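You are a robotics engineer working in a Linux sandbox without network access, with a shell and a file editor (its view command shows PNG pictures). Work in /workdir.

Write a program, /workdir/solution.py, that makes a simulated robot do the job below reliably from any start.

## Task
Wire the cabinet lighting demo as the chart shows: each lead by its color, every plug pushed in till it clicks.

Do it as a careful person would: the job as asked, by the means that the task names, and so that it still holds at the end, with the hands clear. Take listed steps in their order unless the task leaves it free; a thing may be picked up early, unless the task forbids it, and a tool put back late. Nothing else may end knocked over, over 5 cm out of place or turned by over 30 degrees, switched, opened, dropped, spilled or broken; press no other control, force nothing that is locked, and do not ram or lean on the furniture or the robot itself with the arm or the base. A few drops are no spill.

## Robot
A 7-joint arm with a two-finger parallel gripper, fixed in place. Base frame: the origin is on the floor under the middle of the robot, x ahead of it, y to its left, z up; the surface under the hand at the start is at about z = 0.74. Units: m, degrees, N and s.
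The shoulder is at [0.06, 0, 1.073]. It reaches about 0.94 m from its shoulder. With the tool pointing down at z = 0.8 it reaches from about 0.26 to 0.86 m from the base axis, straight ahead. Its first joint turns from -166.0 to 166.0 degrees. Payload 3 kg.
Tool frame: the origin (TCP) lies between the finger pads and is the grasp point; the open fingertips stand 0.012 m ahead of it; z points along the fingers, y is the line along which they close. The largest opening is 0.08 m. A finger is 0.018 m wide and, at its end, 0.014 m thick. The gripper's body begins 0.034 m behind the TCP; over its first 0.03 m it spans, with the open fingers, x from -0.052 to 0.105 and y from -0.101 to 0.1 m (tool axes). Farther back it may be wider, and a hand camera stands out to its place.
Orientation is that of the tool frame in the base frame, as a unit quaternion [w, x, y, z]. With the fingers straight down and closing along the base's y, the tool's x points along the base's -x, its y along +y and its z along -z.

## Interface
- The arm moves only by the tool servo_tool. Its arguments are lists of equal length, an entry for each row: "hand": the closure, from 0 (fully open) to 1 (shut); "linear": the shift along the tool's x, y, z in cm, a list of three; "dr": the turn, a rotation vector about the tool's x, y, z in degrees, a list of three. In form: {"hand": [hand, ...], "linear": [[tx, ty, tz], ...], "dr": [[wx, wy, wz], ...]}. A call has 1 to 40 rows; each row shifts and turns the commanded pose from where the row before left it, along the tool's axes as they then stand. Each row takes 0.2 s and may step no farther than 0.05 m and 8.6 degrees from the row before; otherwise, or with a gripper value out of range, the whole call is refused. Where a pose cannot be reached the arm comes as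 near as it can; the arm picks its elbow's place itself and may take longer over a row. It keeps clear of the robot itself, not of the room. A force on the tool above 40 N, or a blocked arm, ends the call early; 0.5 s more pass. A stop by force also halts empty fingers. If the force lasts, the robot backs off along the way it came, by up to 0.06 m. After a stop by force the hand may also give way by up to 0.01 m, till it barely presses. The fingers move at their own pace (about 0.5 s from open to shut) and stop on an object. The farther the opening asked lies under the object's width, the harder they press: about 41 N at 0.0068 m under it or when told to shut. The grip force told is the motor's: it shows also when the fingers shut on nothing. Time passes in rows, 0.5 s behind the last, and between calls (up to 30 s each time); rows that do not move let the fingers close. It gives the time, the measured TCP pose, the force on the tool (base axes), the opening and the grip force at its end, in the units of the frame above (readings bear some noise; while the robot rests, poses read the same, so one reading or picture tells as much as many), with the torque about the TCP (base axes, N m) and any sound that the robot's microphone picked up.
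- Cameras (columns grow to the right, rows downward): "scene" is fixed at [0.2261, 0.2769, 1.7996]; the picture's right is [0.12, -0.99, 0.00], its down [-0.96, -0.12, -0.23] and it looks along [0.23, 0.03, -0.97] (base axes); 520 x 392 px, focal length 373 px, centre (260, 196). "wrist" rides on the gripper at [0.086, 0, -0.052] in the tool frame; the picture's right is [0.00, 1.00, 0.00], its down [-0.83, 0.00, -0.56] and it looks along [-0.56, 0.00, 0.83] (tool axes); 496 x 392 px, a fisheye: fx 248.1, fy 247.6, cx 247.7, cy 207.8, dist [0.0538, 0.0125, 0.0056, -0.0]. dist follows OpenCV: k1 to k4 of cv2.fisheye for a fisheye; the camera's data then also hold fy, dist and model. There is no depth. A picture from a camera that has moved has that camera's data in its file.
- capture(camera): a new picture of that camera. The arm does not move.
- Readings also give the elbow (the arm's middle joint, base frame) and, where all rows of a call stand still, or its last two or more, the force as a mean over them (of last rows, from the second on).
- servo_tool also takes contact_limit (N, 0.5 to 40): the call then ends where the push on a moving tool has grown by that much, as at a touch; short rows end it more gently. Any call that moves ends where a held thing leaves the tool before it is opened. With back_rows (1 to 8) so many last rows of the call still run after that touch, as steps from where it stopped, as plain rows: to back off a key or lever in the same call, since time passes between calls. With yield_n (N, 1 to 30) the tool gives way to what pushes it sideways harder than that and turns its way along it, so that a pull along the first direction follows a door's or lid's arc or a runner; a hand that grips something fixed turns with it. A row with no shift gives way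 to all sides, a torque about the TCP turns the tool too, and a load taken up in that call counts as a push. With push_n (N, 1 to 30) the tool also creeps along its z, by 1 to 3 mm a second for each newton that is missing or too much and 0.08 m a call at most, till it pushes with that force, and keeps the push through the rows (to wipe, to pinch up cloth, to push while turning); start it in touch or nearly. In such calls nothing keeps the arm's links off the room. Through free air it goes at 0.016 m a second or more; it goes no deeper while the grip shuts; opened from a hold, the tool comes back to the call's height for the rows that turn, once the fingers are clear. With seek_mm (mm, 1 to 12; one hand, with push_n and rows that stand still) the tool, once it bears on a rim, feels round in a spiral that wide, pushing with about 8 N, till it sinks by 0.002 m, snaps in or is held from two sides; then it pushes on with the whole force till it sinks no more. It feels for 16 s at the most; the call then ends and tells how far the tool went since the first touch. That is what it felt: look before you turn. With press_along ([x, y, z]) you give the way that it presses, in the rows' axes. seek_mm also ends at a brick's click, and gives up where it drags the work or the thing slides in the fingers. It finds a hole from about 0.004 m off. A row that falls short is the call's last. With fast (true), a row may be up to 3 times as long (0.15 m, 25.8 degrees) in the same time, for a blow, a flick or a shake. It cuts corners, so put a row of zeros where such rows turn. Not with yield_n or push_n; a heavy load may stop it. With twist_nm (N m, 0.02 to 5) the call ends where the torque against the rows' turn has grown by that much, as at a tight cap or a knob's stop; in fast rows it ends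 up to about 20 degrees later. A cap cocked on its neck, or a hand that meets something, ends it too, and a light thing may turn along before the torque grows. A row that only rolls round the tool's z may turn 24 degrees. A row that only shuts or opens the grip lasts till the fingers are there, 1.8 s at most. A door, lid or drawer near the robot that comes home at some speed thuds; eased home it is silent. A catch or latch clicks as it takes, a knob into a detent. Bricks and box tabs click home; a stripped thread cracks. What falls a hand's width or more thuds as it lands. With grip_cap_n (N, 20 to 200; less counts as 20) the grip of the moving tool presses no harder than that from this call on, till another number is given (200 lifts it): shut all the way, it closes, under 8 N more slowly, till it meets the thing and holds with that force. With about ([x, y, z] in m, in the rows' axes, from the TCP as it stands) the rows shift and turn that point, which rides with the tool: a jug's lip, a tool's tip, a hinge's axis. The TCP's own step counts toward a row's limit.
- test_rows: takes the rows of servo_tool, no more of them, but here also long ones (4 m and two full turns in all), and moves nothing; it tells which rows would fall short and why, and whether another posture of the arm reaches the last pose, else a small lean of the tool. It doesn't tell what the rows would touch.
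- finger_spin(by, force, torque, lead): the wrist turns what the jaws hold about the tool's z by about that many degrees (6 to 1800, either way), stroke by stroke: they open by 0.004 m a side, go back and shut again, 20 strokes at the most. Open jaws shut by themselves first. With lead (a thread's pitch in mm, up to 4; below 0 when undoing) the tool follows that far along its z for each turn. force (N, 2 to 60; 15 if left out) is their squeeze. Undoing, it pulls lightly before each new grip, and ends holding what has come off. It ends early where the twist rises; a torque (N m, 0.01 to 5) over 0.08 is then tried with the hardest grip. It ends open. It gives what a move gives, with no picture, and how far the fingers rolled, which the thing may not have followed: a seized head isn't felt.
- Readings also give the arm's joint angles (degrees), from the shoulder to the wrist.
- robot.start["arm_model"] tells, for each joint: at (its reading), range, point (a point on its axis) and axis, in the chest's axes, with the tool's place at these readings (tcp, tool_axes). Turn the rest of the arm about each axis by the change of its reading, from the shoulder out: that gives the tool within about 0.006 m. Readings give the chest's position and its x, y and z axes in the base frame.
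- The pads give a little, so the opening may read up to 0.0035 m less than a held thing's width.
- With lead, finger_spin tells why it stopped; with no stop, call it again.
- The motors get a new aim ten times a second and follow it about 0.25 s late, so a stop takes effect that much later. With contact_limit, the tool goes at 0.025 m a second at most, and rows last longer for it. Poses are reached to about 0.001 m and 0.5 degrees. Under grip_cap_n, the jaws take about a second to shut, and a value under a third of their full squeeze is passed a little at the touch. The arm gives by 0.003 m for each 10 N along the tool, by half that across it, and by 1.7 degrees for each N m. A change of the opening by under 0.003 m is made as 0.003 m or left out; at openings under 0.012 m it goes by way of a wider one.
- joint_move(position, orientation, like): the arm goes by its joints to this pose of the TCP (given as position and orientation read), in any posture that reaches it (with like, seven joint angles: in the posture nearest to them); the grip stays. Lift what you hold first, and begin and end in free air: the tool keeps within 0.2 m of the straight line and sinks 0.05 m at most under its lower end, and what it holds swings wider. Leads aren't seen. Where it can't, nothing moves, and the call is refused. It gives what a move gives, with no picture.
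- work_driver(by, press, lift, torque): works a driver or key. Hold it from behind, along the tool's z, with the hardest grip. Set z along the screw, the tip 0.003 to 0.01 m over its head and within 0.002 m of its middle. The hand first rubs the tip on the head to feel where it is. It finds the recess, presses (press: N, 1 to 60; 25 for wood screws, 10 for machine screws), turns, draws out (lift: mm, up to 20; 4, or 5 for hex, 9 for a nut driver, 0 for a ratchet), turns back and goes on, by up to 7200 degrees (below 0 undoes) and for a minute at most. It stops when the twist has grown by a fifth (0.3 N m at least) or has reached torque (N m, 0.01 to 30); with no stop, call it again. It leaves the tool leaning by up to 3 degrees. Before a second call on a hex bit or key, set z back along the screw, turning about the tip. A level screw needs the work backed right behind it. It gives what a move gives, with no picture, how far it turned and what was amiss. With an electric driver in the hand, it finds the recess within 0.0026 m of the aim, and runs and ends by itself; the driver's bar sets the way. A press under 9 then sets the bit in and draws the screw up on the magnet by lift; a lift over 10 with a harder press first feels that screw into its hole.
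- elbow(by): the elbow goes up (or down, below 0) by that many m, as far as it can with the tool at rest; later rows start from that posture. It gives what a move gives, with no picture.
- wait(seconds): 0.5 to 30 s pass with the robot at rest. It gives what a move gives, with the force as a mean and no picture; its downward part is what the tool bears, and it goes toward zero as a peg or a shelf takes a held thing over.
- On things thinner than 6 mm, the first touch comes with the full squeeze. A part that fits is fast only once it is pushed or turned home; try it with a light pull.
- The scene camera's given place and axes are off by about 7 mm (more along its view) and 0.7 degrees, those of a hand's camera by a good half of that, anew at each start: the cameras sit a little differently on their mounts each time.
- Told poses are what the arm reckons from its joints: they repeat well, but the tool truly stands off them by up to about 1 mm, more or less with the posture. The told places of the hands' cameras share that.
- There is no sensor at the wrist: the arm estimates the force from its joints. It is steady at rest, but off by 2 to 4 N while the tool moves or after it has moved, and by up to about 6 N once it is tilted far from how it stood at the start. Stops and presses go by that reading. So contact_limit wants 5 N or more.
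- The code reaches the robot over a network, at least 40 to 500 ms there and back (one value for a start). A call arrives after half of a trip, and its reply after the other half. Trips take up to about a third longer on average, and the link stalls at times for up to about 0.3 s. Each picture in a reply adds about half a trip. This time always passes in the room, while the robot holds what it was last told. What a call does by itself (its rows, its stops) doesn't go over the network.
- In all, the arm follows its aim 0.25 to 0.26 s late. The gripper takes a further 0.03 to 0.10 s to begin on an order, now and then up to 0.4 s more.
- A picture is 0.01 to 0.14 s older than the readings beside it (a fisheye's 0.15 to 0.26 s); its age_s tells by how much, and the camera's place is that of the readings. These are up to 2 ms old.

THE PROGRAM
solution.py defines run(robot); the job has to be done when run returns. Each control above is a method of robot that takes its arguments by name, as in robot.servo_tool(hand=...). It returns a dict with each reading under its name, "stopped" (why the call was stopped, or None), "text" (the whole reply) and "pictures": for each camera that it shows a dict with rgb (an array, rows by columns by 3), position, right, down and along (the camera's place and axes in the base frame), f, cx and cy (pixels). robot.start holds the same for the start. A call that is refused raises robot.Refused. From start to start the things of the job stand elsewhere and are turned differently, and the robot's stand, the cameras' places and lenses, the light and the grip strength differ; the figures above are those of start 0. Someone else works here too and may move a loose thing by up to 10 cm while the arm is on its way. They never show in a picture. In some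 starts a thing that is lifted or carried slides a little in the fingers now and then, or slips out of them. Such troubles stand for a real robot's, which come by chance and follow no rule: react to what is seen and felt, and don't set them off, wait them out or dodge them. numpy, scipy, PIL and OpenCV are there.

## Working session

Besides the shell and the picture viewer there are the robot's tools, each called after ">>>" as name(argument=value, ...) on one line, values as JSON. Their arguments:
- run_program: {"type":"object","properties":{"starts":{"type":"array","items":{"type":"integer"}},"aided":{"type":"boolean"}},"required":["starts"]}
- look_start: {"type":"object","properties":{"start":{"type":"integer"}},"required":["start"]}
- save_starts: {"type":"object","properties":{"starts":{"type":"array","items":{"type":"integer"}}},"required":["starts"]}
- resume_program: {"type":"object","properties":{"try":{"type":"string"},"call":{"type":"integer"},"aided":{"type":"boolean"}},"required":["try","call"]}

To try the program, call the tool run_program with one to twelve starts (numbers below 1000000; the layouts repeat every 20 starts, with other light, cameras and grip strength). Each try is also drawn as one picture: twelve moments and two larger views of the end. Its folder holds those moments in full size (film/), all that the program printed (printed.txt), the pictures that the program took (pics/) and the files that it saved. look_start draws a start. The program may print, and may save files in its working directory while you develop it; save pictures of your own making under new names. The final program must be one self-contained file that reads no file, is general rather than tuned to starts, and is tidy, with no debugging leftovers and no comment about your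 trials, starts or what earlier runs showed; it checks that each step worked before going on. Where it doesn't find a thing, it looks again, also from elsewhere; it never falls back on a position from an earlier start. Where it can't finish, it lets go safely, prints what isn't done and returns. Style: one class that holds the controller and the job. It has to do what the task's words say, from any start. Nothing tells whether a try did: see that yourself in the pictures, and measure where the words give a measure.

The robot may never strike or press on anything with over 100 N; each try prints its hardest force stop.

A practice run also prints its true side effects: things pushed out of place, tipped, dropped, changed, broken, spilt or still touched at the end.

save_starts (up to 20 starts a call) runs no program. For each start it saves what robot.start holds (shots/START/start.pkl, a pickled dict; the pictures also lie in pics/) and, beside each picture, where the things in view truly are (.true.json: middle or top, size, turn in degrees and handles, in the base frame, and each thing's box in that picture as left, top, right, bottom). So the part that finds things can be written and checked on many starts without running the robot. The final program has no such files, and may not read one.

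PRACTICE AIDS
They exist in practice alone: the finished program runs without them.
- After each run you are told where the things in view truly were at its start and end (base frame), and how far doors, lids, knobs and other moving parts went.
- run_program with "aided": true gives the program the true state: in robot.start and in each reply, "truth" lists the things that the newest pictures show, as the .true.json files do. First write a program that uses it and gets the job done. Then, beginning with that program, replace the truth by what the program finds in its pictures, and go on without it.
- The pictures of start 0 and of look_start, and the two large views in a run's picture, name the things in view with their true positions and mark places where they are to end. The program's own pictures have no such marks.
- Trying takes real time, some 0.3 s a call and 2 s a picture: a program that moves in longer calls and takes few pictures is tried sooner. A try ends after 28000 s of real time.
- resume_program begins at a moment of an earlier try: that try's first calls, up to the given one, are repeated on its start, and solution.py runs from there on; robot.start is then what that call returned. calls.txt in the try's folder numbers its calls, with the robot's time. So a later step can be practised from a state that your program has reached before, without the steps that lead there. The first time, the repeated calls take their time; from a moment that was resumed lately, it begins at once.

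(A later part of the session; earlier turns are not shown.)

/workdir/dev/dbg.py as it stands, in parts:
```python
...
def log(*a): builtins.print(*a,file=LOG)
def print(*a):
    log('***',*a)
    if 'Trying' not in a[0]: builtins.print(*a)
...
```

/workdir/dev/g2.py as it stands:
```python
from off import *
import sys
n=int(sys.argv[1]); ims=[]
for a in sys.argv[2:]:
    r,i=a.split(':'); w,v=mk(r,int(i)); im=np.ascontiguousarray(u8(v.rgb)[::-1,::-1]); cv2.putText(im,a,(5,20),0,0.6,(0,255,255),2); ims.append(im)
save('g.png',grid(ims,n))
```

>>> run_program(starts=[200,201,202,208,209,210,211,212,213,214,215,219])

```text
start 200: the program ran to its end; ended at 725 s after 464 calls; force stops 0; side effects: none; picture: runs/023_start200/film.png
truly, at the start (base frame, m): purple lead middle [0.275, 0.32, 0.743]; purple plug middle [0.36, 0.399, 0.746], turned -67.0 degrees; purple plug middle [0.391, 0.326, 0.746], turned -67.0 degrees; yellow lead middle [0.167, 0.48, 0.743]; yellow plug middle [0.26, 0.55, 0.746], turned -74.0 degrees; yellow plug middle [0.283, 0.473, 0.746], turned -74.0 degrees; orange lead middle [0.433, 0.244, 0.743]; orange plug middle [0.489, 0.346, 0.746], turned -49.0 degrees; orange plug middle [0.541, 0.286, 0.746], turned -49.0 degrees; red lead middle [0.728, -0.13, 0.743]; red plug middle [0.748, -0.015, 0.746], turned -30.0 degrees; red plug middle [0.817, -0.055, 0.746], turned -30.0 degrees; green lead middle [0.531, 0.141, 0.743]; green plug middle [0.558, 0.255, 0.746], turned -33.0 degrees; green plug middle [0.625, 0.211, 0.746], turned -33.0 degrees; blue lead middle [0.533, 0.052, 0.744]
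truly, at the end (base frame, m): purple lead middle [0.375, 0.407, 0.755]; purple plug middle [0.358, 0.556, 0.77], turned -45.0 degrees; purple plug middle [0.524, 0.389, 0.77], turned -45.0 degrees; yellow lead middle [0.38, 0.381, 0.755]; yellow plug middle [0.425, 0.488, 0.77], turned -45.0 degrees; yellow plug middle [0.491, 0.423, 0.77], turned -45.0 degrees; orange lead middle [0.512, 0.249, 0.756]; orange plug middle [0.557, 0.356, 0.77], turned -45.0 degrees; orange plug middle [0.622, 0.291, 0.77], turned -45.0 degrees; red lead middle [0.677, 0.108, 0.759]; red plug middle [0.653, 0.26, 0.77], turned -45.0 degrees; red plug middle [0.828, 0.085, 0.771], turned -45.0 degrees; green lead middle [0.713, 0.076, 0.758]; green plug middle [0.684, 0.229, 0.77], turned -45.0 degrees; green plug middle [0.867, 0.047, 0.77], turned -45.0 degrees; blue lead middle [0.679, 0.083, 0.753]
All twelve plugs clicked in as the chart shows and are still home.

start 201: the program ran to its end; ended at 783 s after 530 calls; force stops 0; side effects: none; picture: runs/023_start201/film.png
truly, at the start (base frame, m): purple lead middle [0.226, 0.387, 0.743]; purple plug middle [0.266, 0.497, 0.746], turned -40.0 degrees; purple plug middle [0.327, 0.446, 0.746], turned -40.0 degrees; yellow lead middle [0.144, 0.545, 0.743]; yellow plug middle [0.206, 0.644, 0.746], turned -52.0 degrees; yellow plug middle [0.255, 0.581, 0.746], turned -52.0 degrees; orange lead middle [0.376, 0.298, 0.743]; orange plug middle [0.428, 0.403, 0.746], turned -46.0 degrees; orange plug middle [0.483, 0.345, 0.746], turned -46.0 degrees; red lead middle [0.655, 0.051, 0.743]; red plug middle [0.725, 0.144, 0.746], turned -57.0 degrees; red plug middle [0.768, 0.077, 0.746], turned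 -57.0 degrees; green lead middle [0.464, 0.224, 0.743]; green plug middle [0.51, 0.331, 0.746], turned -43.0 degrees; green plug middle [0.568, 0.276, 0.746], turned -43.0 degrees; blue lead middle [0.431, 0.099, 0.742]
truly, at the end (base frame, m): purple lead middle [0.304, 0.478, 0.754]; purple plug middle [0.287, 0.626, 0.77], turned -45.0 degrees; purple plug middle [0.453, 0.46, 0.77], turned -45.0 degrees; yellow lead middle [0.309, 0.452, 0.755]; yellow plug middle [0.354, 0.559, 0.77], turned -45.0 degrees; yellow plug middle [0.42, 0.493, 0.77], turned -45.0 degrees; orange lead middle [0.44, 0.32, 0.755]; orange plug middle [0.486, 0.427, 0.77], turned -45.0 degrees; orange plug middle [0.551, 0.362, 0.77], turned -45.0 degrees; red lead middle [0.606, 0.18, 0.756]; red plug middle [0.582, 0.331, 0.769], turned -45.0 degrees; red plug middle [0.757, 0.156, 0.771], turned -46.0 degrees; green lead middle [0.644, 0.144, 0.759]; green plug middle [0.614, 0.3, 0.77], turned -45.0 degrees; green plug middle [0.796, 0.117, 0.77], turned -45.0 degrees; blue lead middle [0.608, 0.154, 0.753]
All twelve plugs clicked in as the chart shows and are still home.

start 202: the program ran to its end; ended at 831 s after 510 calls; force stops 0; side effects: none; picture: runs/023_start202/film.png
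truly, at the start (base frame, m): purple lead middle [0.195, 0.421, 0.743]; purple plug middle [0.273, 0.508, 0.746], turned -62.0 degrees; purple plug middle [0.311, 0.437, 0.746], turned -62.0 degrees; yellow lead middle [0.134, 0.525, 0.743]; yellow plug middle [0.204, 0.618, 0.746], turned -57.0 degrees; yellow plug middle [0.248, 0.551, 0.746], turned -57.0 degrees; orange lead middle [0.302, 0.299, 0.743]; orange plug middle [0.364, 0.398, 0.746], turned -53.0 degrees; orange plug middle [0.413, 0.334, 0.746], turned -53.0 degrees; red lead middle [0.553, -0.016, 0.742]; red plug middle [0.642, 0.059, 0.746], turned -71.0 degrees; red plug middle [0.669, -0.016, 0.746], turned -71.0 degrees; green lead middle [0.391, 0.244, 0.743]; green plug middle [0.479, 0.321, 0.746], turned -69.0 degrees; green plug middle [0.508, 0.246, 0.746], turned -69.0 degrees; blue lead middle [0.502, 0.076, 0.743]
truly, at the end (base frame, m): purple lead middle [0.304, 0.478, 0.755]; purple plug middle [0.287, 0.626, 0.77], turned -45.0 degrees; purple plug middle [0.453, 0.46, 0.77], turned -45.0 degrees; yellow lead middle [0.309, 0.451, 0.756]; yellow plug middle [0.354, 0.559, 0.77], turned -45.0 degrees; yellow plug middle [0.42, 0.493, 0.771], turned -45.0 degrees; orange lead middle [0.444, 0.316, 0.756]; orange plug middle [0.486, 0.427, 0.771], turned -45.0 degrees; orange plug middle [0.551, 0.362, 0.77], turned -45.0 degrees; red lead middle [0.606, 0.18, 0.758]; red plug middle [0.583, 0.331, 0.77], turned -44.0 degrees; red plug middle [0.757, 0.156, 0.77], turned -45.0 degrees; green lead middle [0.642, 0.147, 0.758]; green plug middle [0.614, 0.3, 0.77], turned -45.0 degrees; green plug middle [0.796, 0.117, 0.77], turned -45.0 degrees; blue lead middle [0.611,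 0.151, 0.753]
All twelve plugs clicked in as the chart shows and are still home.

start 208: the program ran to its end; ended at 797 s after 477 calls; force stops 0; side effects: none; picture: runs/023_start208/film.png
truly, at the start (base frame, m): purple lead middle [0.344, 0.359, 0.743]; purple plug middle [0.376, 0.471, 0.746], turned -36.0 degrees; purple plug middle [0.44, 0.424, 0.746], turned -36.0 degrees; yellow lead middle [0.273, 0.477, 0.743]; yellow plug middle [0.29, 0.593, 0.746], turned -29.0 degrees; yellow plug middle [0.36, 0.554, 0.746], turned -29.0 degrees; orange lead middle [0.437, 0.31, 0.743]; orange plug middle [0.512, 0.399, 0.746], turned -60.0 degrees; orange plug middle [0.552, 0.329, 0.746], turned -60.0 degrees; red lead middle [0.811, -0.033, 0.743]; red plug middle [0.858, 0.074, 0.746], turned -44.0 degrees; red plug middle [0.916, 0.019, 0.746], turned -44.0 degrees; green lead middle [0.54, 0.129, 0.743]; green plug middle [0.559, 0.244, 0.746], turned -29.0 degrees; green plug middle [0.629, 0.205, 0.746], turned -29.0 degrees; blue lead middle [0.66, 0.027, 0.743]
truly, at the end (base frame, m): purple lead middle [0.411, 0.443, 0.755]; purple plug middle [0.393, 0.591, 0.77], turned -45.0 degrees; purple plug middle [0.559, 0.425, 0.77], turned -45.0 degrees; yellow lead middle [0.415, 0.416, 0.755]; yellow plug middle [0.46, 0.524, 0.77], turned -45.0 degrees; yellow plug middle [0.526, 0.458, 0.77], turned -45.0 degrees; orange lead middle [0.55, 0.281, 0.755]; orange plug middle [0.592, 0.392, 0.77], turned -45.0 degrees; orange plug middle [0.657, 0.326, 0.77], turned -45.0 degrees; red lead middle [0.712, 0.144, 0.758]; red plug middle [0.689, 0.295, 0.77], turned -45.0 degrees; red plug middle [0.863, 0.121,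 0.77], turned -45.0 degrees; green lead middle [0.748, 0.111, 0.757]; green plug middle [0.72, 0.264, 0.77], turned -45.0 degrees; green plug middle [0.902, 0.082, 0.77], turned -44.0 degrees; blue lead middle [0.713, 0.12, 0.753]
All twelve plugs clicked in as the chart shows and are still home.

start 209: the program ran to its end; ended at 814 s after 513 calls; force stops 0; side effects: none; picture: runs/023_start209/film.png
truly, at the start (base frame, m): purple lead middle [0.278, 0.401, 0.743]; purple plug middle [0.361, 0.492, 0.746], turned -74.0 degrees; purple plug middle [0.383, 0.415, 0.746], turned -74.0 degrees; yellow lead middle [0.177, 0.411, 0.743]; yellow plug middle [0.22, 0.519, 0.746], turned -42.0 degrees; yellow plug middle [0.28, 0.466, 0.746], turned -42.0 degrees; orange lead middle [0.371, 0.335, 0.743]; orange plug middle [0.469, 0.399, 0.746], turned -77.0 degrees; orange plug middle [0.487, 0.321, 0.746], turned -77.0 degrees; red lead middle [0.733, -0.056, 0.743]; red plug middle [0.749, 0.059, 0.746], turned -28.0 degrees; red plug middle [0.82, 0.021, 0.746], turned -28.0 degrees; green lead middle [0.52, 0.178, 0.743]; green plug middle [0.575, 0.28, 0.746], turned -48.0 degrees; green plug middle [0.628, 0.22, 0.746], turned -48.0 degrees; blue lead middle [0.601, 0.032, 0.743]
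truly, at the end (base frame, m): purple lead middle [0.346, 0.438, 0.755]; purple plug middle [0.322, 0.591, 0.77], turned -45.0 degrees; purple plug middle [0.488, 0.425, 0.77], turned -45.0 degrees; yellow lead middle [0.344, 0.416, 0.755]; yellow plug middle [0.389, 0.524, 0.77], turned -45.0 degrees; yellow plug middle [0.455, 0.458, 0.77], turned -45.0 degrees; orange lead middle [0.477, 0.284, 0.753]; orange plug middle [0.522, 0.391, 0.77], turned -45.0 degrees; orange plug middle [0.587, 0.326, 0.769], turned -45.0 degrees; red lead middle [0.641, 0.144, 0.758]; red plug middle [0.618, 0.295, 0.77], turned -45.0 degrees; red plug middle [0.792, 0.121, 0.77], turned -45.0 degrees; green lead middle [0.678, 0.111, 0.758]; green plug middle [0.649, 0.264, 0.77], turned -45.0 degrees; green plug middle [0.831, 0.082, 0.77], turned -45.0 degrees; blue lead middle [0.643, 0.119, 0.752]
All twelve plugs clicked in as the chart shows and are still home.

start 210: the program ran to its end; ended at 1089 s after 709 calls; force stops 0; side effects: none; picture: runs/023_start210/film.png
truly, at the start (base frame, m): purple lead middle [0.336, 0.35, 0.743]; purple plug middle [0.383, 0.457, 0.746], turned -44.0 degrees; purple plug middle [0.44, 0.402, 0.746], turned -44.0 degrees; yellow lead middle [0.272, 0.508, 0.743]; yellow plug middle [0.338, 0.604, 0.746], turned -55.0 degrees; yellow plug middle [0.384, 0.538, 0.746], turned -55.0 degrees; orange lead middle [0.425, 0.26, 0.743]; orange plug middle [0.478, 0.364, 0.746], turned -47.0 degrees; orange plug middle [0.532, 0.305, 0.746], turned -47.0 degrees; red lead middle [0.667, -0.001, 0.743]; red plug middle [0.766, 0.06, 0.746], turned -78.0 degrees; red plug middle [0.783, -0.018, 0.746], turned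 -78.0 degrees; green lead middle [0.542, 0.121, 0.744]; green plug middle [0.562, 0.236, 0.746], turned -30.0 degrees; green plug middle [0.631, 0.196, 0.746], turned -32.0 degrees; blue lead middle [0.578, 0.144, 0.743]
truly, at the end (base frame, m): purple lead middle [0.412, 0.442, 0.755]; purple plug middle [0.393, 0.591, 0.77], turned -45.0 degrees; purple plug middle [0.559, 0.425, 0.77], turned -45.0 degrees; yellow lead middle [0.414, 0.418, 0.754]; yellow plug middle [0.46, 0.524, 0.77], turned -45.0 degrees; yellow plug middle [0.526, 0.458, 0.77], turned -45.0 degrees; orange lead middle [0.642, 0.268, 0.762]; orange plug middle [0.593, 0.39, 0.77], turned -40.0 degrees; orange plug middle [0.658, 0.326, 0.77], turned -43.0 degrees; red lead middle [0.712, 0.145, 0.759]; red plug middle [0.689, 0.295, 0.77], turned -44.0 degrees; red plug middle [0.863, 0.12, 0.771], turned -44.0 degrees; green lead middle [0.745, 0.118, 0.755]; green plug middle [0.72, 0.264, 0.77], turned -45.0 degrees; green plug middle [0.902, 0.082, 0.77], turned -46.0 degrees; blue lead middle [0.704, 0.131, 0.752]
All twelve plugs clicked in as the chart shows and are still home.

start 211: the program ran to its end; ended at 711 s after 473 calls; force stops 0; side effects: none; picture: runs/023_start211/film.png
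truly, at the start (base frame, m): purple lead middle [0.282, 0.438, 0.743]; purple plug middle [0.348, 0.534, 0.746], turned -55.0 degrees; purple plug middle [0.394, 0.469, 0.746], turned -55.0 degrees; yellow lead middle [0.118, 0.509, 0.743]; yellow plug middle [0.217, 0.57, 0.746], turned -79.0 degrees; yellow plug middle [0.233, 0.492, 0.746], turned -79.0 degrees; orange lead middle [0.382, 0.329, 0.743]; orange plug middle [0.427, 0.437, 0.746], turned -43.0 degrees; orange plug middle [0.486, 0.383, 0.746], turned -43.0 degrees; red lead middle [0.646, 0.045, 0.743]; red plug middle [0.701, 0.147, 0.746], turned -48.0 degrees; red plug middle [0.754, 0.087, 0.746], turned -48.0 degrees; green lead middle [0.45, 0.257, 0.743]; green plug middle [0.514, 0.354, 0.746], turned -53.0 degrees; green plug middle [0.562, 0.29, 0.746], turned -53.0 degrees; blue lead middle [0.545, 0.153, 0.743]
truly, at the end (base frame, m): purple lead middle [0.34, 0.513, 0.754]; purple plug middle [0.322, 0.662, 0.77], turned -45.0 degrees; purple plug middle [0.488, 0.496, 0.77], turned -45.0 degrees; yellow lead middle [0.344, 0.487, 0.755]; yellow plug middle [0.389, 0.594, 0.77], turned -45.0 degrees; yellow plug middle [0.455, 0.529, 0.77], turned -45.0 degrees; orange lead middle [0.476, 0.355, 0.755]; orange plug middle [0.522, 0.462, 0.77], turned -45.0 degrees; orange plug middle [0.587, 0.397, 0.77], turned -45.0 degrees; red lead middle [0.641, 0.215, 0.757]; red plug middle [0.618, 0.366, 0.77], turned -45.0 degrees; red plug middle [0.792, 0.191, 0.77], turned -45.0 degrees; green lead middle [0.678, 0.182, 0.758]; green plug middle [0.649, 0.335, 0.77], turned -45.0 degrees; green plug middle [0.831, 0.153, 0.77], turned -45.0 degrees; blue lead middle [0.644, 0.189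, 0.752]
All twelve plugs clicked in as the chart shows and are still home.

start 212: the program ran to its end; ended at 887 s after 551 calls; force stops 0; side effects: none; picture: runs/023_start212/film.png
truly, at the start (base frame, m): purple lead middle [0.308, 0.342, 0.743]; purple plug middle [0.389, 0.425, 0.746], turned -64.0 degrees; purple plug middle [0.425, 0.353, 0.746], turned -64.0 degrees; yellow lead middle [0.252, 0.475, 0.743]; yellow plug middle [0.325, 0.565, 0.746], turned -59.0 degrees; yellow plug middle [0.366, 0.497, 0.746], turned -59.0 degrees; orange lead middle [0.407, 0.364, 0.743]; orange plug middle [0.452, 0.472, 0.746], turned -43.0 degrees; orange plug middle [0.51, 0.418, 0.746], turned -43.0 degrees; red lead middle [0.777, -0.1, 0.743]; red plug middle [0.776, 0.017, 0.746], turned -20.0 degrees; red plug middle [0.852, -0.01, 0.746], turned -20.0 degrees; green lead middle [0.494, 0.132, 0.742]; green plug middle [0.539, 0.24, 0.746], turned -43.0 degrees; green plug middle [0.598, 0.185, 0.746], turned -43.0 degrees; blue lead middle [0.704, 0.081, 0.743]
truly, at the end (base frame, m): purple lead middle [0.41, 0.443, 0.754]; purple plug middle [0.393, 0.591, 0.77], turned -45.0 degrees; purple plug middle [0.559, 0.425, 0.77], turned -45.0 degrees; yellow lead middle [0.415, 0.416, 0.756]; yellow plug middle [0.46, 0.524, 0.771], turned -45.0 degrees; yellow plug middle [0.526, 0.458, 0.77], turned -45.0 degrees; orange lead middle [0.545, 0.287, 0.755]; orange plug middle [0.592, 0.392, 0.77], turned -45.0 degrees; orange plug middle [0.657, 0.327, 0.77], turned -46.0 degrees; red lead middle [0.712, 0.144, 0.759]; red plug middle [0.689, 0.295, 0.77], turned -45.0 degrees; red plug middle [0.863, 0.121, 0.771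], turned -45.0 degrees; green lead middle [0.748, 0.111, 0.758]; green plug middle [0.72, 0.264, 0.77], turned -45.0 degrees; green plug middle [0.902, 0.082, 0.77], turned -45.0 degrees; blue lead middle [0.716, 0.117, 0.753]
All twelve plugs clicked in as the chart shows and are still home.

start 213: the program ran to its end; ended at 731 s after 470 calls; force stops 0; side effects: none; picture: runs/023_start213/film.png
truly, at the start (base frame, m): purple lead middle [0.353, 0.331, 0.743]; purple plug middle [0.434, 0.415, 0.746], turned -64.0 degrees; purple plug middle [0.469, 0.343, 0.746], turned -64.0 degrees; yellow lead middle [0.193, 0.35, 0.742]; yellow plug middle [0.258, 0.447, 0.746], turned -54.0 degrees; yellow plug middle [0.305, 0.383, 0.746], turned -54.0 degrees; orange lead middle [0.502, 0.211, 0.743]; orange plug middle [0.532, 0.324, 0.746], turned -35.0 degrees; orange plug middle [0.597, 0.278, 0.746], turned -35.0 degrees; red lead middle [0.666, -0.126, 0.742]; red plug middle [0.745, -0.04, 0.746], turned -63.0 degrees; red plug middle [0.781, -0.111, 0.746], turned -63.0 degrees; green lead middle [0.57, 0.102, 0.743]; green plug middle [0.632, 0.196, 0.746], turned -48.0 degrees; green plug middle [0.685, 0.137, 0.746], turned -48.0 degrees; blue lead middle [0.54, -0.012, 0.741]
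truly, at the end (base frame, m): purple lead middle [0.411, 0.372, 0.754]; purple plug middle [0.393, 0.52, 0.77], turned -45.0 degrees; purple plug middle [0.559, 0.354, 0.77], turned -45.0 degrees; yellow lead middle [0.415, 0.346, 0.755]; yellow plug middle [0.46, 0.453, 0.77], turned -45.0 degrees; yellow plug middle [0.526, 0.387, 0.77], turned -45.0 degrees; orange lead middle [0.547, 0.214, 0.755]; orange plug middle [0.592, 0.321, 0.77], turned -45.0 degrees; orange plug middle [0.657, 0.256, 0.77], turned -45.0 degrees; red lead middle [0.711, 0.073, 0.759]; red plug middle [0.689, 0.225, 0.77], turned -45.0 degrees; red plug middle [0.863, 0.05, 0.771], turned -46.0 degrees; green lead middle [0.746, 0.043, 0.758]; green plug middle [0.72, 0.193, 0.77], turned -45.0 degrees; green plug middle [0.902, 0.011, 0.77], turned -45.0 degrees; blue lead middle [0.716, 0.047, 0.752]
All twelve plugs clicked in as the chart shows and are still home.

start 214: the program ran to its end; ended at 753 s after 461 calls; force stops 0; side effects: none; picture: runs/023_start214/film.png
truly, at the start (base frame, m): purple lead middle [0.27, 0.396, 0.743]; purple plug middle [0.335, 0.503, 0.746], turned -69.0 degrees; purple plug middle [0.364, 0.428, 0.746], turned -69.0 degrees; yellow lead middle [0.179, 0.384, 0.743]; yellow plug middle [0.177, 0.501, 0.746], turned -19.0 degrees; yellow plug middle [0.252, 0.475, 0.746], turned -19.0 degrees; orange lead middle [0.416, 0.246, 0.743]; orange plug middle [0.422, 0.363, 0.746], turned -23.0 degrees; orange plug middle [0.496, 0.331, 0.746], turned -23.0 degrees; red lead middle [0.729, -0.045, 0.743]; red plug middle [0.78, 0.06, 0.746], turned -46.0 degrees; red plug middle [0.836, 0.002, 0.746], turned -46.0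 degrees; green lead middle [0.521, 0.179, 0.743]; green plug middle [0.57, 0.285, 0.746], turned -45.0 degrees; green plug middle [0.627, 0.229, 0.746], turned -45.0 degrees; blue lead middle [0.616, 0.071, 0.743]
truly, at the end (base frame, m): purple lead middle [0.348, 0.438, 0.755]; purple plug middle [0.322, 0.591, 0.77], turned -45.0 degrees; purple plug middle [0.488, 0.425, 0.77], turned -45.0 degrees; yellow lead middle [0.344, 0.417, 0.755]; yellow plug middle [0.389, 0.524, 0.77], turned -45.0 degrees; yellow plug middle [0.455, 0.458, 0.77], turned -45.0 degrees; orange lead middle [0.476, 0.284, 0.754]; orange plug middle [0.522, 0.391, 0.769], turned -45.0 degrees; orange plug middle [0.587, 0.326, 0.77], turned -45.0 degrees; red lead middle [0.641, 0.144, 0.759]; red plug middle [0.618, 0.295, 0.771], turned -45.0 degrees; red plug middle [0.792, 0.121, 0.771], turned -45.0 degrees; green lead middle [0.678, 0.11, 0.758]; green plug middle [0.649, 0.264, 0.77], turned -44.0 degrees; green plug middle [0.831, 0.082, 0.77], turned -45.0 degrees; blue lead middle [0.643, 0.119, 0.752]
All twelve plugs clicked in as the chart shows and are still home.

start 215: the program ran to its end; ended at 737 s after 487 calls; force stops 0; side effects: none; picture: runs/023_start215/film.png
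truly, at the start (base frame, m): purple lead middle [0.364, 0.384, 0.743]; purple plug middle [0.363, 0.501, 0.746], turned -20.0 degrees; purple plug middle [0.439, 0.474, 0.746], turned -20.0 degrees; yellow lead middle [0.238, 0.478, 0.743]; yellow plug middle [0.282, 0.586, 0.746], turned -42.0 degrees; yellow plug middle [0.341, 0.532, 0.746], turned -42.0 degrees; orange lead middle [0.485, 0.334, 0.743]; orange plug middle [0.53, 0.441, 0.746], turned -43.0 degrees; orange plug middle [0.589, 0.387, 0.746], turned -43.0 degrees; red lead middle [0.731, 0.036, 0.743]; red plug middle [0.821, 0.109, 0.746], turned -71.0 degrees; red plug middle [0.847, 0.033, 0.746], turned -71.0 degrees; green lead middle [0.467, 0.228, 0.743]; green plug middle [0.474, 0.344, 0.746], turned -23.0 degrees; green plug middle [0.548, 0.313, 0.746], turned -24.0 degrees; blue lead middle [0.555, 0.14, 0.742]
truly, at the end (base frame, m): purple lead middle [0.411, 0.513, 0.755]; purple plug middle [0.393, 0.662, 0.77], turned -45.0 degrees; purple plug middle [0.559, 0.495, 0.77], turned -45.0 degrees; yellow lead middle [0.415, 0.487, 0.755]; yellow plug middle [0.46, 0.594, 0.77], turned -45.0 degrees; yellow plug middle [0.526, 0.529, 0.77], turned -45.0 degrees; orange lead middle [0.547, 0.354, 0.756]; orange plug middle [0.592, 0.462, 0.771], turned -44.0 degrees; orange plug middle [0.657, 0.397, 0.77], turned -45.0 degrees; red lead middle [0.711, 0.215, 0.757]; red plug middle [0.689, 0.366, 0.77], turned -45.0 degrees; red plug middle [0.863, 0.191, 0.77], turned -45.0 degrees; green lead middle [0.748, 0.182, 0.757]; green plug middle [0.72, 0.335, 0.77], turned -45.0 degrees; green plug middle [0.902, 0.152, 0.769], turned -45.0 degrees; blue lead middle [0.718, 0.186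, 0.752]
All twelve plugs clicked in as the chart shows and are still home.

start 219: the program ran to its end; ended at 823 s after 516 calls; force stops 0; side effects: none; picture: runs/023_start219/film.png
truly, at the start (base frame, m): purple lead middle [0.26, 0.33, 0.743]; purple plug middle [0.344, 0.411, 0.746], turned -66.0 degrees; purple plug middle [0.377, 0.338, 0.746], turned -66.0 degrees; yellow lead middle [0.137, 0.391, 0.742]; yellow plug middle [0.231, 0.46, 0.746], turned -74.0 degrees; yellow plug middle [0.253, 0.383, 0.746], turned -74.0 degrees; orange lead middle [0.41, 0.2, 0.743]; orange plug middle [0.438, 0.313, 0.746], turned -34.0 degrees; orange plug middle [0.504, 0.269, 0.746], turned -34.0 degrees; red lead middle [0.795, -0.092, 0.743]; red plug middle [0.786, 0.024, 0.746], turned -16.0 degrees; red plug middle [0.863, 0.003, 0.746], turned -15.0 degrees; green lead middle [0.55, 0.15, 0.743]; green plug middle [0.584, 0.261, 0.746], turned -37.0 degrees; green plug middle [0.648, 0.213, 0.746], turned -37.0 degrees; blue lead middle [0.603, 0.041, 0.743]
truly, at the end (base frame, m): purple lead middle [0.376, 0.407, 0.755]; purple plug middle [0.358, 0.556, 0.77], turned -45.0 degrees; purple plug middle [0.524, 0.389, 0.77], turned -45.0 degrees; yellow lead middle [0.38, 0.381, 0.755]; yellow plug middle [0.425, 0.488, 0.77], turned -45.0 degrees; yellow plug middle [0.491, 0.423, 0.77], turned -45.0 degrees; orange lead middle [0.512, 0.249, 0.755]; orange plug middle [0.557, 0.356, 0.77], turned -45.0 degrees; orange plug middle [0.622, 0.291, 0.77], turned -45.0 degrees; red lead middle [0.677, 0.108, 0.759]; red plug middle [0.653, 0.26, 0.77], turned -45.0 degrees; red plug middle [0.828, 0.085, 0.77], turned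 -45.0 degrees; green lead middle [0.714, 0.077, 0.757]; green plug middle [0.684, 0.229, 0.77], turned -45.0 degrees; green plug middle [0.867, 0.046, 0.77], turned -42.0 degrees; blue lead middle [0.678, 0.084, 0.753]
All twelve plugs clicked in as the chart shows and are still home.
```

```bash
cd /workdir; dev/sum.sh 023 14 | grep -v "STOP.*w 0.011.\? F.*0.0[34].\? \?\]" | cut -c1-140
```

```text
== 023_start200 real 584 cpu 15 tows 0 rakes 0 asides 4 pushes 11 seeks 1 OK
== 023_start201 real 670 cpu 19 tows 2 rakes 0 asides 3 pushes 12 seeks 1 OK
 push [-1.2 9.9 -0.3] -> [-1.3 10.1 -0.3] 2.9s [-2. -0. 2.] NO SNAP
== 023_start202 real 637 cpu 17 tows 1 rakes 0 asides 3 pushes 11 seeks 2 OK
 hover v85 [10. -0.1 -6. ] [-2. -6. -1.] fit 0.70
 push [-1.2 19.8 -6.4] -> [-1.2 19.9 -6.5] 2.7s [ -7. -19. 5.] NO SNAP
== 023_start208 real 610 cpu 17 tows 2 rakes 0 asides 3 pushes 9 seeks 3 OK
== 023_start209 real 660 cpu 18 tows 1 rakes 0 asides 3 pushes 10 seeks 4 OK
 seek [-0.1 1.9 -0.2] -> [-0.4 7.6 1.2] 17.3s [ 0. -7. -2.] NO SNAP
 seat 5 v78 [-0.1 -1.5 -0.1] b0 fit 0.84 rel 1.84
 seat 5 v85 [-0.3 -1.5 -0.1] b1 fit 0.86 rel 1.86
 push [ 0.9 8.8 -0.3] -> [ 1. 9.4 -0.3] 3.1s [ 0. -0. -2.] NO SNAP
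 seat 5 v87 [ 0.2 -0.8 0. ] b1 fit 0.84 rel 1.22
 seat 5 v94 [-0.1 -0.7 0. ] b1 fit 0.84 rel 1.12
== 023_start210 real 921 cpu 23 tows 2 rakes 0 asides 3 pushes 15 seeks 3 OK
 STOP t410 row 10: F chg ask w 0.0242 F [0.4, 1.8, 2.5] [ 0.458 -0.2 0.016]
*** Trying again: the fingers met something on their way down.
 hold v74 d [-0.4 0.3 -1.7] [ 0. -8.9 -0.1] fit 0.72 w 0.0112 F [-1. 1. 4.]
 seek [-0.5 1.3 1.2] -> [-0.3 3.8 1. ] 7.5s [-0. -9. 0.] NO SNAP
 push [-0.3 3.8 1. ] -> [-0.3 3.8 1. ] 2.5s [-2. -1. 3.] NO SNAP
 hold v75 d [-0.9 -0.2 -0.7] [ -0.1 -11.5 0.4] fit 0.68 w 0.0112 F [-2. 2. 1.]
*** Trying again: the red plug sits too askew in the fingers.
 STOP t784 row 8: F chg aske w 0.0112 F [-0.2, 0.8, 1.4] [ 0.488 -0.099 0.02 ]
 seat 4 v89 [ 2.2 -1.2 -0.1] b5 fit 0.88 rel 1.43
 seat 0 v93 [ 0. -0.7 -0.2] b0 fit 0.86 rel 1.08
 seat 4 v94 [ 2.2 -1.2 -0.1] b6 fit 0.88 rel 1.42
  ... 21
== 023_start211 real 588 cpu 16 tows 0 rakes 0 asides 2 pushes 13 seeks 0 OK
 hover v81 [ 7.4 -0.1 -5.4] [-1. -5. -0.] fit 0.86
 push [-0.7 17.9 -5.9] -> [-0.7 18.1 -6. ] 2.4s [ -6. -17. 6.] NO SNAP
== 023_start212 real 673 cpu 19 tows 2 rakes 0 asides 4 pushes 10 seeks 3 OK
 push [ 0.7 11.7 -0.9] -> [ 0.8 11.8 -1. ] 2.7s [ -2. -17. 5.] NO SNAP
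== 023_start213 real 596 cpu 16 tows 0 rakes 0 asides 4 pushes 10 seeks 2 OK
 STOP t160 row 11: F chg ask w 0.0113 F [0.5, 0.9, 0.9] [ 0.647 -0.109 0.016]
 STOP t372 row 11: F chg ask w 0.0112 F [-0.3, -0.6, 1.1] [ 0.227 -0.095 0.016]
== 023_start214 real 587 cpu 16 tows 1 rakes 0 asides 3 pushes 6 seeks 6 OK
 STOP t201 row 9: F chg aske w 0.0109 F [-0.9, 1.1, 0.4] [ 0.532 -0.027 0.041]
 STOP t356 row 7: F chg aske w 0.0109 F [1.3, 0.8, 1.4] [ 0.735 -0.027 0.041]
 STOP t403 row 7: F chg aske w 0.0109 F [0.4, 0.9, 1.7] [ 0.488 -0.025 0.04 ]
 STOP t444 row 8: F chg aske w 0.0109 F [1.7, -0.5, 1.6] [ 0.352 -0.027 0.039]
 STOP t529 row 8: F chg aske w 0.0109 F [-0.6, 0.6, -1.0] [ 0.07 -0.028 0.039]
 STOP t662 row 6: F chg aske w 0.0109 F [0.9, -0.3, -2.7] [ 0.165 -0.03 0.04 ]
== 023_start215 real 606 cpu 16 tows 0 rakes 0 asides 5 pushes 8 seeks 4 OK
== 023_start219 real 627 cpu 18 tows 1 rakes 0 asides 3 pushes 13 seeks 0 OK
 seat 11 v84 [ 1. -1.8 -0.1] b1 fit 0.87 rel 2.30
 seat 11 v85 [ 1. -1.4 -0.2] b1 fit 0.87 rel 1.91
 hover v86 [ 2.9 -0. -2.2] [-0. -2. 1.] fit 0.87
 push [ 0. 11.4 -2.5] -> [-0. 13. -2.6] 3.2s [ -9. -21. 6.] NO SNAP
 seat 11 v87 [ 0.8 -0.8 -0. ] b0 fit 0.89 rel 1.30
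 seat 11 v88 [ 0.7 -0.7 -0. ] b1 fit 0.89 rel 1.25
```

```bash
cd /workdir; python3 - <<'EOF'
import glob,re,numpy as np
from collections import defaultdict
first=defaultdict(list); dl=defaultdict(list)
for d in sorted(glob.glob('runs/02[23]_start*')):
    S=defaultdict(list)
    for l in open(d+'/log.txt'):
        m=re.match(r' seat (\d+) v\d+ \[(.*?)\].*rel (\S+)',l)
        if m: S[int(m[1])].append(-float(m[2].split()[1]))
    for k,v in S.items():
        first[k].append(v[0]); dl[k].append(v[1]-v[0])
        if v[1]-v[0]>0.75: print(d[5:],k,v)
for k in range(12): print(k,'first %.2f sd %.2f  min %.1f max %.1f | delta %.2f sd %.2f'%(np.mean(first[k]),np.std(first[k]),min(first[k]),max(first[k]),np.median(dl[k]),np.std(dl[k])))
EOF
grep -B4 -A6 "hover v85" runs/023_start202/log.txt
```

```text
022_start104 10 [-1.6, -0.7, -1.2, -0.9, -1.1]
022_start105 9 [-1.4, -0.5, -0.5, -0.7, -0.7]
022_start106 0 [-0.4, 1.8, 1.6, -0.0, -0.1]
022_start110 0 [-0.3, 1.5, 1.2, 0.3, 0.4, 0.4, 0.2, 0.6]
022_start110 5 [-0.2, 0.7, 0.4, -0.1, -0.0, 0.0, 0.0, -0.1]
022_start110 4 [-0.3, 1.3, 1.2, 0.0, 0.3, 0.3, 0.1, 0.3]
022_start126 0 [0.0, 2.4, 2.4, 0.6, 0.5]
022_start126 1 [0.3, 1.1, 0.8, 0.4, 0.5]
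022_start127 5 [-0.3, 0.8, 0.7, 0.5, 0.5]
022_start137 9 [-1.1, -0.3, -0.6]
022_start137 10 [-0.8, 0.3, -1.0, -0.3, -0.8]
022_start177 8 [-0.5, 0.4, 0.6, 0.1, 0.1]
023_start201 6 [-0.7, 0.4, 0.5, -0.5, -0.5]
023_start202 11 [-1.1, 0.1, 0.1, -0.8, -0.5]
023_start209 5 [-0.4, 1.5, 1.5, 0.8, 0.7]
023_start210 0 [-0.4, 0.7, 1.0, -0.1, -0.1, -0.2, -0.3]
023_start210 4 [-0.2, 1.2, 1.2, 0.2, 0.3, 0.4, 0.1]
023_start210 7 [-0.6, 0.2, -0.2, 0.4, 0.2, -0.3, 0.1]
023_start211 9 [-0.9, -0.1, -0.7, -0.3, -0.4]
023_start212 5 [-0.9, 0.2, -0.2, -0.6, -0.7]
023_start219 11 [-0.5, 1.8, 1.4, 0.8, 0.7]
0 first -0.44 sd 0.32  min -1.1 max 0.1 | delta 0.00 sd 0.81
1 first -0.38 sd 0.30  min -1.0 max 0.3 | delta 0.10 sd 0.29
2 first -0.34 sd 0.21  min -0.6 max 0.2 | delta 0.00 sd 0.20
3 first -0.54 sd 0.30  min -1.0 max 0.2 | delta 0.00 sd 0.26
4 first -0.36 sd 0.21  min -0.8 max -0.0 | delta 0.10 sd 0.53
5 first -0.39 sd 0.24  min -0.9 max 0.2 | delta 0.10 sd 0.51
6 first -0.75 sd 0.20  min -1.2 max -0.3 | delta 0.15 sd 0.32
7 first -0.52 sd 0.24  min -1.1 max 0.0 | delta 0.10 sd 0.30
8 first -0.55 sd 0.28  min -1.1 max 0.1 | delta 0.10 sd 0.28
9 first -0.77 sd 0.30  min -1.4 max 0.1 | delta 0.10 sd 0.37
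10 first -1.12 sd 0.35  min -1.8 max -0.3 | delta 0.15 sd 0.36
11 first -0.53 sd 0.43  min -1.3 max 0.3 | delta 0.10 sd 0.56
 seat 10 v82 [ 0.1  1.1 -0.1] b0 fit 0.88 rel 0.11
 seat 11 v83 [-0.  -0.1 -0.2] b1 fit 0.83 rel 1.12
 seat 11 v84 [-0.  -0.1 -0.2] b1 fit 0.84 rel 1.16
 take (0.790 -0.014 b1 f0.84 s0.00) v84 -> 11 cord 40 {} clut 69 tilt 20 back 13 sw 0 op 26
  hover v85 [10.  -0.1 -6. ] [-2. -6. -1.] fit 0.70
  shut w11.3 h34.0
  nose
  push [-1.2 19.8 -6.4] -> [-1.2 19.9 -6.5] 2.7s [ -7. -19.   5.] NO SNAP
 seat 11 v86 [ 0.2  0.8 -0.2] b1 fit 0.71 rel 0.23
 seat 11 v87 [ 0.2  0.5 -0.3] b2 fit 0.68 rel 0.60
 seat 10 v88 [-0.1  1.4 -0.2] b-0 fit 0.88 rel -0.14
```

```bash
cd /workdir/dev; python3 g2.py 3 023_start210:71 023_start210:72 023_start210:73 023_start210:74 023_start210:75 023_start210:77; grep -A22 "^RED.* v71" ../runs/023_start210/log.txt | cut -c1-150
```

```text
RED t698 v71 (0.709 -0.125 b-33 f0.59 s0.79)
 take (0.709 -0.125 b-33 f0.59 s0.79) v71 -> 6 cord 40 {'green': 4} clut 96 tilt 15 back 13 sw 0 op 19
 tow snag 0.004 ('2.8 op16', array([ 0.681, -0.184,  0.013]), array([-0.003, -0.045,  0.003]), array([ 0.697, -0.166,  0.006]))
  TOW
  shut w2.0 h13.1
RED t720 v72 (0.674 -0.154 b6 f0.88 s0.88)
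 take (0.674 -0.154 b6 f0.88 s0.88) v72 -> 6 cord 40 {} clut 34 tilt 15 back 13 sw 0 op 19
  hover v73 [0.2 0.1 0.1] [-3.  1.  0.] fit 0.87
  STOP t730 row 7: the force on the tool changed by as much as was aske w 0.0189 F [0.8, 3.4, -1.9] [ 0.675 -0.166  0.023]
  STOP t738 row 11: the force on the tool changed by as much as was ask w 0.0268 F [0.5, 0.7, 3.2] [ 0.675 -0.167  0.017]
  shut w11.2 h16.6
  nose
  hold v74 d [-0.4  0.3 -1.7] [ 0.  -8.9 -0.1] fit 0.72 w 0.0112 F [-1.  1.  4.]
  STOP t764 row 8: the force on the tool changed by as much as was aske w 0.0112 F [-2.1, 1.9, 2.3] [ 0.488 -0.033  0.045]
  seek [-0.5  1.3  1.2] -> [-0.3  3.8  1. ] 7.5s [-0. -9.  0.] NO SNAP
  STOP t774 row 9: the force on the tool changed by as much as was aske w 0.0112 F [-1.7, 0.6, 3.3] [ 0.487 -0.03   0.047]
  push [-0.3  3.8  1. ] -> [-0.3  3.8  1. ] 2.5s [-2. -1.  3.] NO SNAP
  hold v75 d [-0.9 -0.2 -0.7] [ -0.1 -11.5   0.4] fit 0.68 w 0.0112 F [-2.  2.  1.]
*** Trying again: the red plug sits too askew in the fingers.
  STOP t784 row 8: the force on the tool changed by as much as was aske w 0.0112 F [-0.2, 0.8, 1.4] [ 0.488 -0.099  0.02 ]
 seat 6 v76 None
RED t794 v77 (0.485 -0.094 b36 f0.90 s0.98)
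 take (0.486 -0.093 b36 f0.88 s0.98) v78 -> 6 cord 40 {} clut 12 tilt 15 back 13 sw 0 op 26
```

View /workdir/dev/g.png

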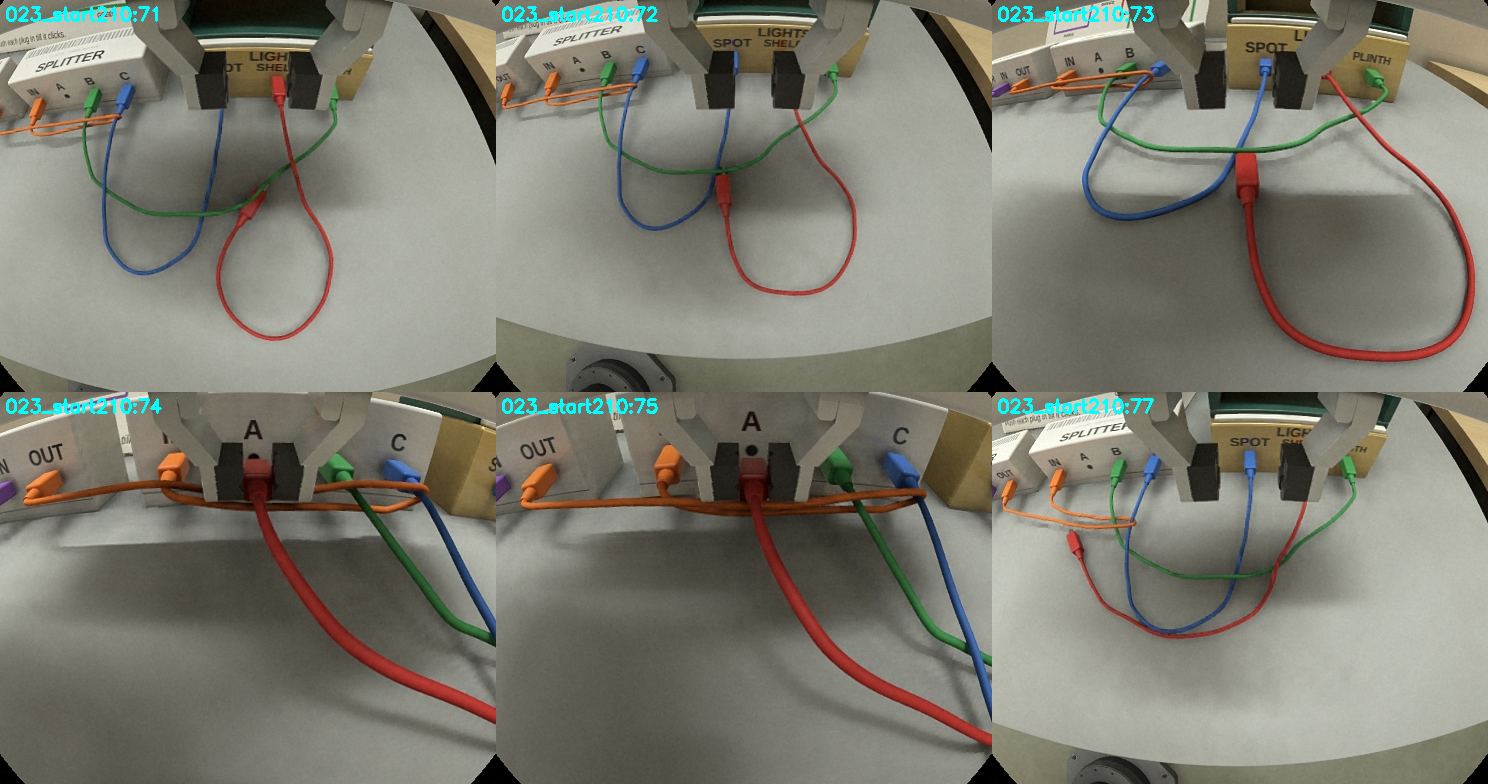

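```bash
cd /workdir; cat > dev/order.py <<'EOF'
import glob,re,ast,numpy as np
S=np.array([0.070, 0.165, 0.258, 0.305, 0.352, 0.444, 0.488, 0.532, 0.576, 0.680, 0.735, 0.790]); W='pyypoorgbbrg'
lay={}
for d in sorted(glob.glob('/workdir/runs/02[23]_start*')):
    L=open(d+'/log.txt').read().splitlines()
    i=next(k for k,l in enumerate(L) if l.startswith('scan'))
    lay[int(d.split('start')[1])%20]=(ast.literal_eval(L[i][L[i].index('{'):]),ast.literal_eval(L[i+1][6:]))
def order(loose,under,w):
    todo=list('roygbp'); out=''
    while todo:
        def cost(c):
            a,b=[S[k] for k in range(12) if W[k]==c]
            u=sum(w if a<g<b else 1 for n in todo if n!=c for s,g in zip(sorted(p[0] for p in loose[n]),[S[k] for k in range(12) if W[k]==n]) if a-0.02<s<b+0.02)
            waits=sum(n in todo and c not in under.get(n,'') for n in under.get(c,''))
            return waits,u/(b-a)
        c=min(todo,key=cost); out+=c+'%.0f '%cost(c)[1]; todo.remove(c)
    return out
for k in sorted(lay):
    loose,under=lay[k]
    print(k,'|',order(loose,under,1),'|',order(loose,under,0.3),'|',under,' '.join(c+str(sorted(p for p in loose[c])).replace(' ','').replace('0.','.').replace('],[',' ')[1:-1] for c in 'ypogbr'))
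EOF
python3 dev/order.py
```

```text
0 | b0 g4 r0 o0 p4 y0  | b0 g4 r0 o0 p1 y0  | {} y[.0,-.09 .08,-.12] p[.18,-.12 .26,-.15] o[.31,-.07 .39,-.07] g[.42,-.08 .5,-.07] b[.5,-.14 .58,-.13] r[.75,-.14 .83,-.12]
1 | b0 r4 g0 o0 p4 y0  | b0 p1 y0 r4 g0 o0  | {} y[.0,-.06 .08,-.07] p[.15,-.12 .23,-.11] o[.33,-.07 .41,-.07] g[.44,-.06 .52,-.06] b[.58,-.17 .64,-.22] r[.72,-.04 .8,-.06]
2 | b0 r4 g0 o0 p4 y0  | b0 r4 g0 o0 p1 y0  | {} y[.02,-.08 .1,-.09] p[.14,-.11 .22,-.13] o[.29,-.12 .37,-.13] g[.42,-.09 .5,-.13] b[.55,-.15 .63,-.13] r[.72,-.16 .8,-.2]
3 | p9 y0 b10 r4 g0 o0  | p6 y0 g6 o0 r2 b0  | {} y[-.0,-.1 .07,-.07] p[.14,-.09 .22,-.08] o[.28,-.07 .36,-.09] g[.4,-.07 .48,-.07] b[.5,-.19 .58,-.19] r[.7,-.13 .78,-.14]
4 | b0 g4 r0 o0 p4 y0  | b0 p1 y0 g4 r0 o0  | {} y[.05,-.2 .13,-.17] p[.14,-.08 .22,-.07] o[.33,-.11 .4,-.13] g[.41,-.06 .48,-.09] b[.57,-.14 .64,-.18] r[.75,-.14 .83,-.14]
5 | p4 y0 o11 g16 b19 r0  | p1 y0 g7 o0 b19 r0  | {'r': 'b'} y[-.01,-.06 .07,-.06] p[.14,-.11 .21,-.09] o[.33,-.09 .41,-.08] g[.41,-.16 .49,-.16] b[.58,-.15 .64,-.2] r[.62,-.12 .7,-.13]
6 | p9 b10 g8 r0 o0 y0  | g7 r2 b0 p9 o0 y0  | {'o': 'rp', 'y': 'p', 'p': 'y'} y[-.03,-.1 .05,-.07] p[.15,-.11 .23,-.14] o[.24,-.06 .32,-.08] g[.47,-.09 .54,-.06] b[.55,-.13 .63,-.13] r[.69,-.17 .77,-.17]
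7 | b0 r0 p9 y0 o22 g0  | b0 r0 p6 y0 o22 g0  | {'g': 'oy'} y[.01,-.05 .08,-.09] p[.15,-.14 .24,-.16] o[.28,-.13 .36,-.13] g[.39,-.05 .46,-.08] b[.58,-.18 .66,-.17] r[.71,-.11 .78,-.07]
8 | b0 g4 r0 o0 p4 y0  | b0 g4 r0 o0 p1 y0  | {} y[-.0,-.09 .07,-.06] p[.14,-.11 .22,-.1] o[.29,-.07 .37,-.09] g[.43,-.14 .51,-.12] b[.59,-.13 .66,-.11] r[.76,-.05 .84,-.05]
9 | o0 b0 g4 r0 p4 y0  | o0 b0 p1 y0 g4 r0  | {} y[.05,-.14 .13,-.13] p[.17,-.06 .24,-.1] o[.31,-.05 .38,-.09] g[.47,-.05 .55,-.06] b[.59,-.12 .67,-.1] r[.75,-.09 .82,-.06]
10 | p9 y0 o11 g12 b0 r0  | p6 y0 g6 o0 b0 r0  | {'b': 'g'} y[.02,-.04 .1,-.06] p[.16,-.12 .24,-.11] o[.29,-.11 .37,-.12] g[.44,-.14 .52,-.13] b[.48,-.09 .56,-.09] r[.71,-.12 .78,-.17]
11 | b10 r4 g0 o0 p9 y0  | r6 b0 g0 o0 p3 y0  | {} y[.06,-.15 .13,-.2] p[.18,-.08 .26,-.1] o[.3,-.1 .38,-.09] g[.42,-.09 .5,-.11] b[.56,-.1 .64,-.11] r[.7,-.11 .78,-.11]
12 | b0 g4 r0 o0 p4 y0  | b0 g4 r0 o0 p1 y0  | {} y[.04,-.08 .12,-.1] p[.18,-.13 .26,-.16] o[.2,-.06 .28,-.05] g[.42,-.16 .5,-.16] b[.63,-.04 .71,-.05] r[.75,-.15 .82,-.11]
13 | o0 b0 p4 y0 g8 r0  | o0 b0 p1 y0 g5 r0  | {} y[.03,-.16 .11,-.17] p[.17,-.06 .25,-.08] o[.31,-.05 .39,-.04] g[.47,-.07 .55,-.08] b[.47,-.2 .55,-.17] r[.72,-.16 .79,-.19]
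14 | b0 g4 r0 o0 p4 y0  | b0 g4 r0 o0 p1 y0  | {} y[.03,-.18 .1,-.15] p[.14,-.07 .22,-.1] o[.3,-.1 .38,-.07] g[.46,-.06 .54,-.05] b[.59,-.07 .67,-.06] r[.77,-.07 .85,-.07]
15 | b0 r0 g0 o0 p4 y0  | b0 r0 g0 o0 p1 y0  | {} y[.04,-.14 .12,-.14] p[.16,-.15 .23,-.11] o[.32,-.07 .4,-.07] g[.35,-.18 .43,-.15] b[.55,-.15 .63,-.18] r[.76,-.1 .84,-.14]
16 | b0 r4 g0 p9 o0 y0  | b0 r4 g0 p6 o0 y0  | {'o': 'p'} y[-.01,-.08 .07,-.06] p[.25,-.16 .33,-.16] o[.31,-.1 .38,-.13] g[.42,-.04 .5,-.05] b[.58,-.11 .66,-.12] r[.72,-.09 .79,-.05]
17 | r8 b0 p13 y0 o22 g0  | r2 b0 p7 y0 o22 g0  | {'r': 'b', 'y': 'p', 'g': 'o', 'b': 'r'} y[.1,-.17 .18,-.17] p[.16,-.06 .23,-.09] o[.32,-.12 .4,-.12] g[.36,-.07 .43,-.09] b[.57,-.17 .65,-.15] r[.7,-.13 .77,-.18]
18 | b0 r0 g0 o0 p4 y0  | b0 r0 g0 o0 p1 y0  | {'o': 'g'} y[.02,-.12 .09,-.16] p[.15,-.1 .22,-.08] o[.3,-.08 .38,-.09] g[.35,-.16 .43,-.17] b[.6,-.1 .68,-.1] r[.74,-.17 .82,-.17]
19 | b0 g4 r0 o0 p4 y0  | b0 g4 r0 o0 p1 y0  | {} y[.05,-.17 .12,-.21] p[.16,-.12 .24,-.15] o[.3,-.13 .38,-.11] g[.44,-.06 .52,-.05] b[.56,-.1 .65,-.09] r[.75,-.09 .82,-.05]
```

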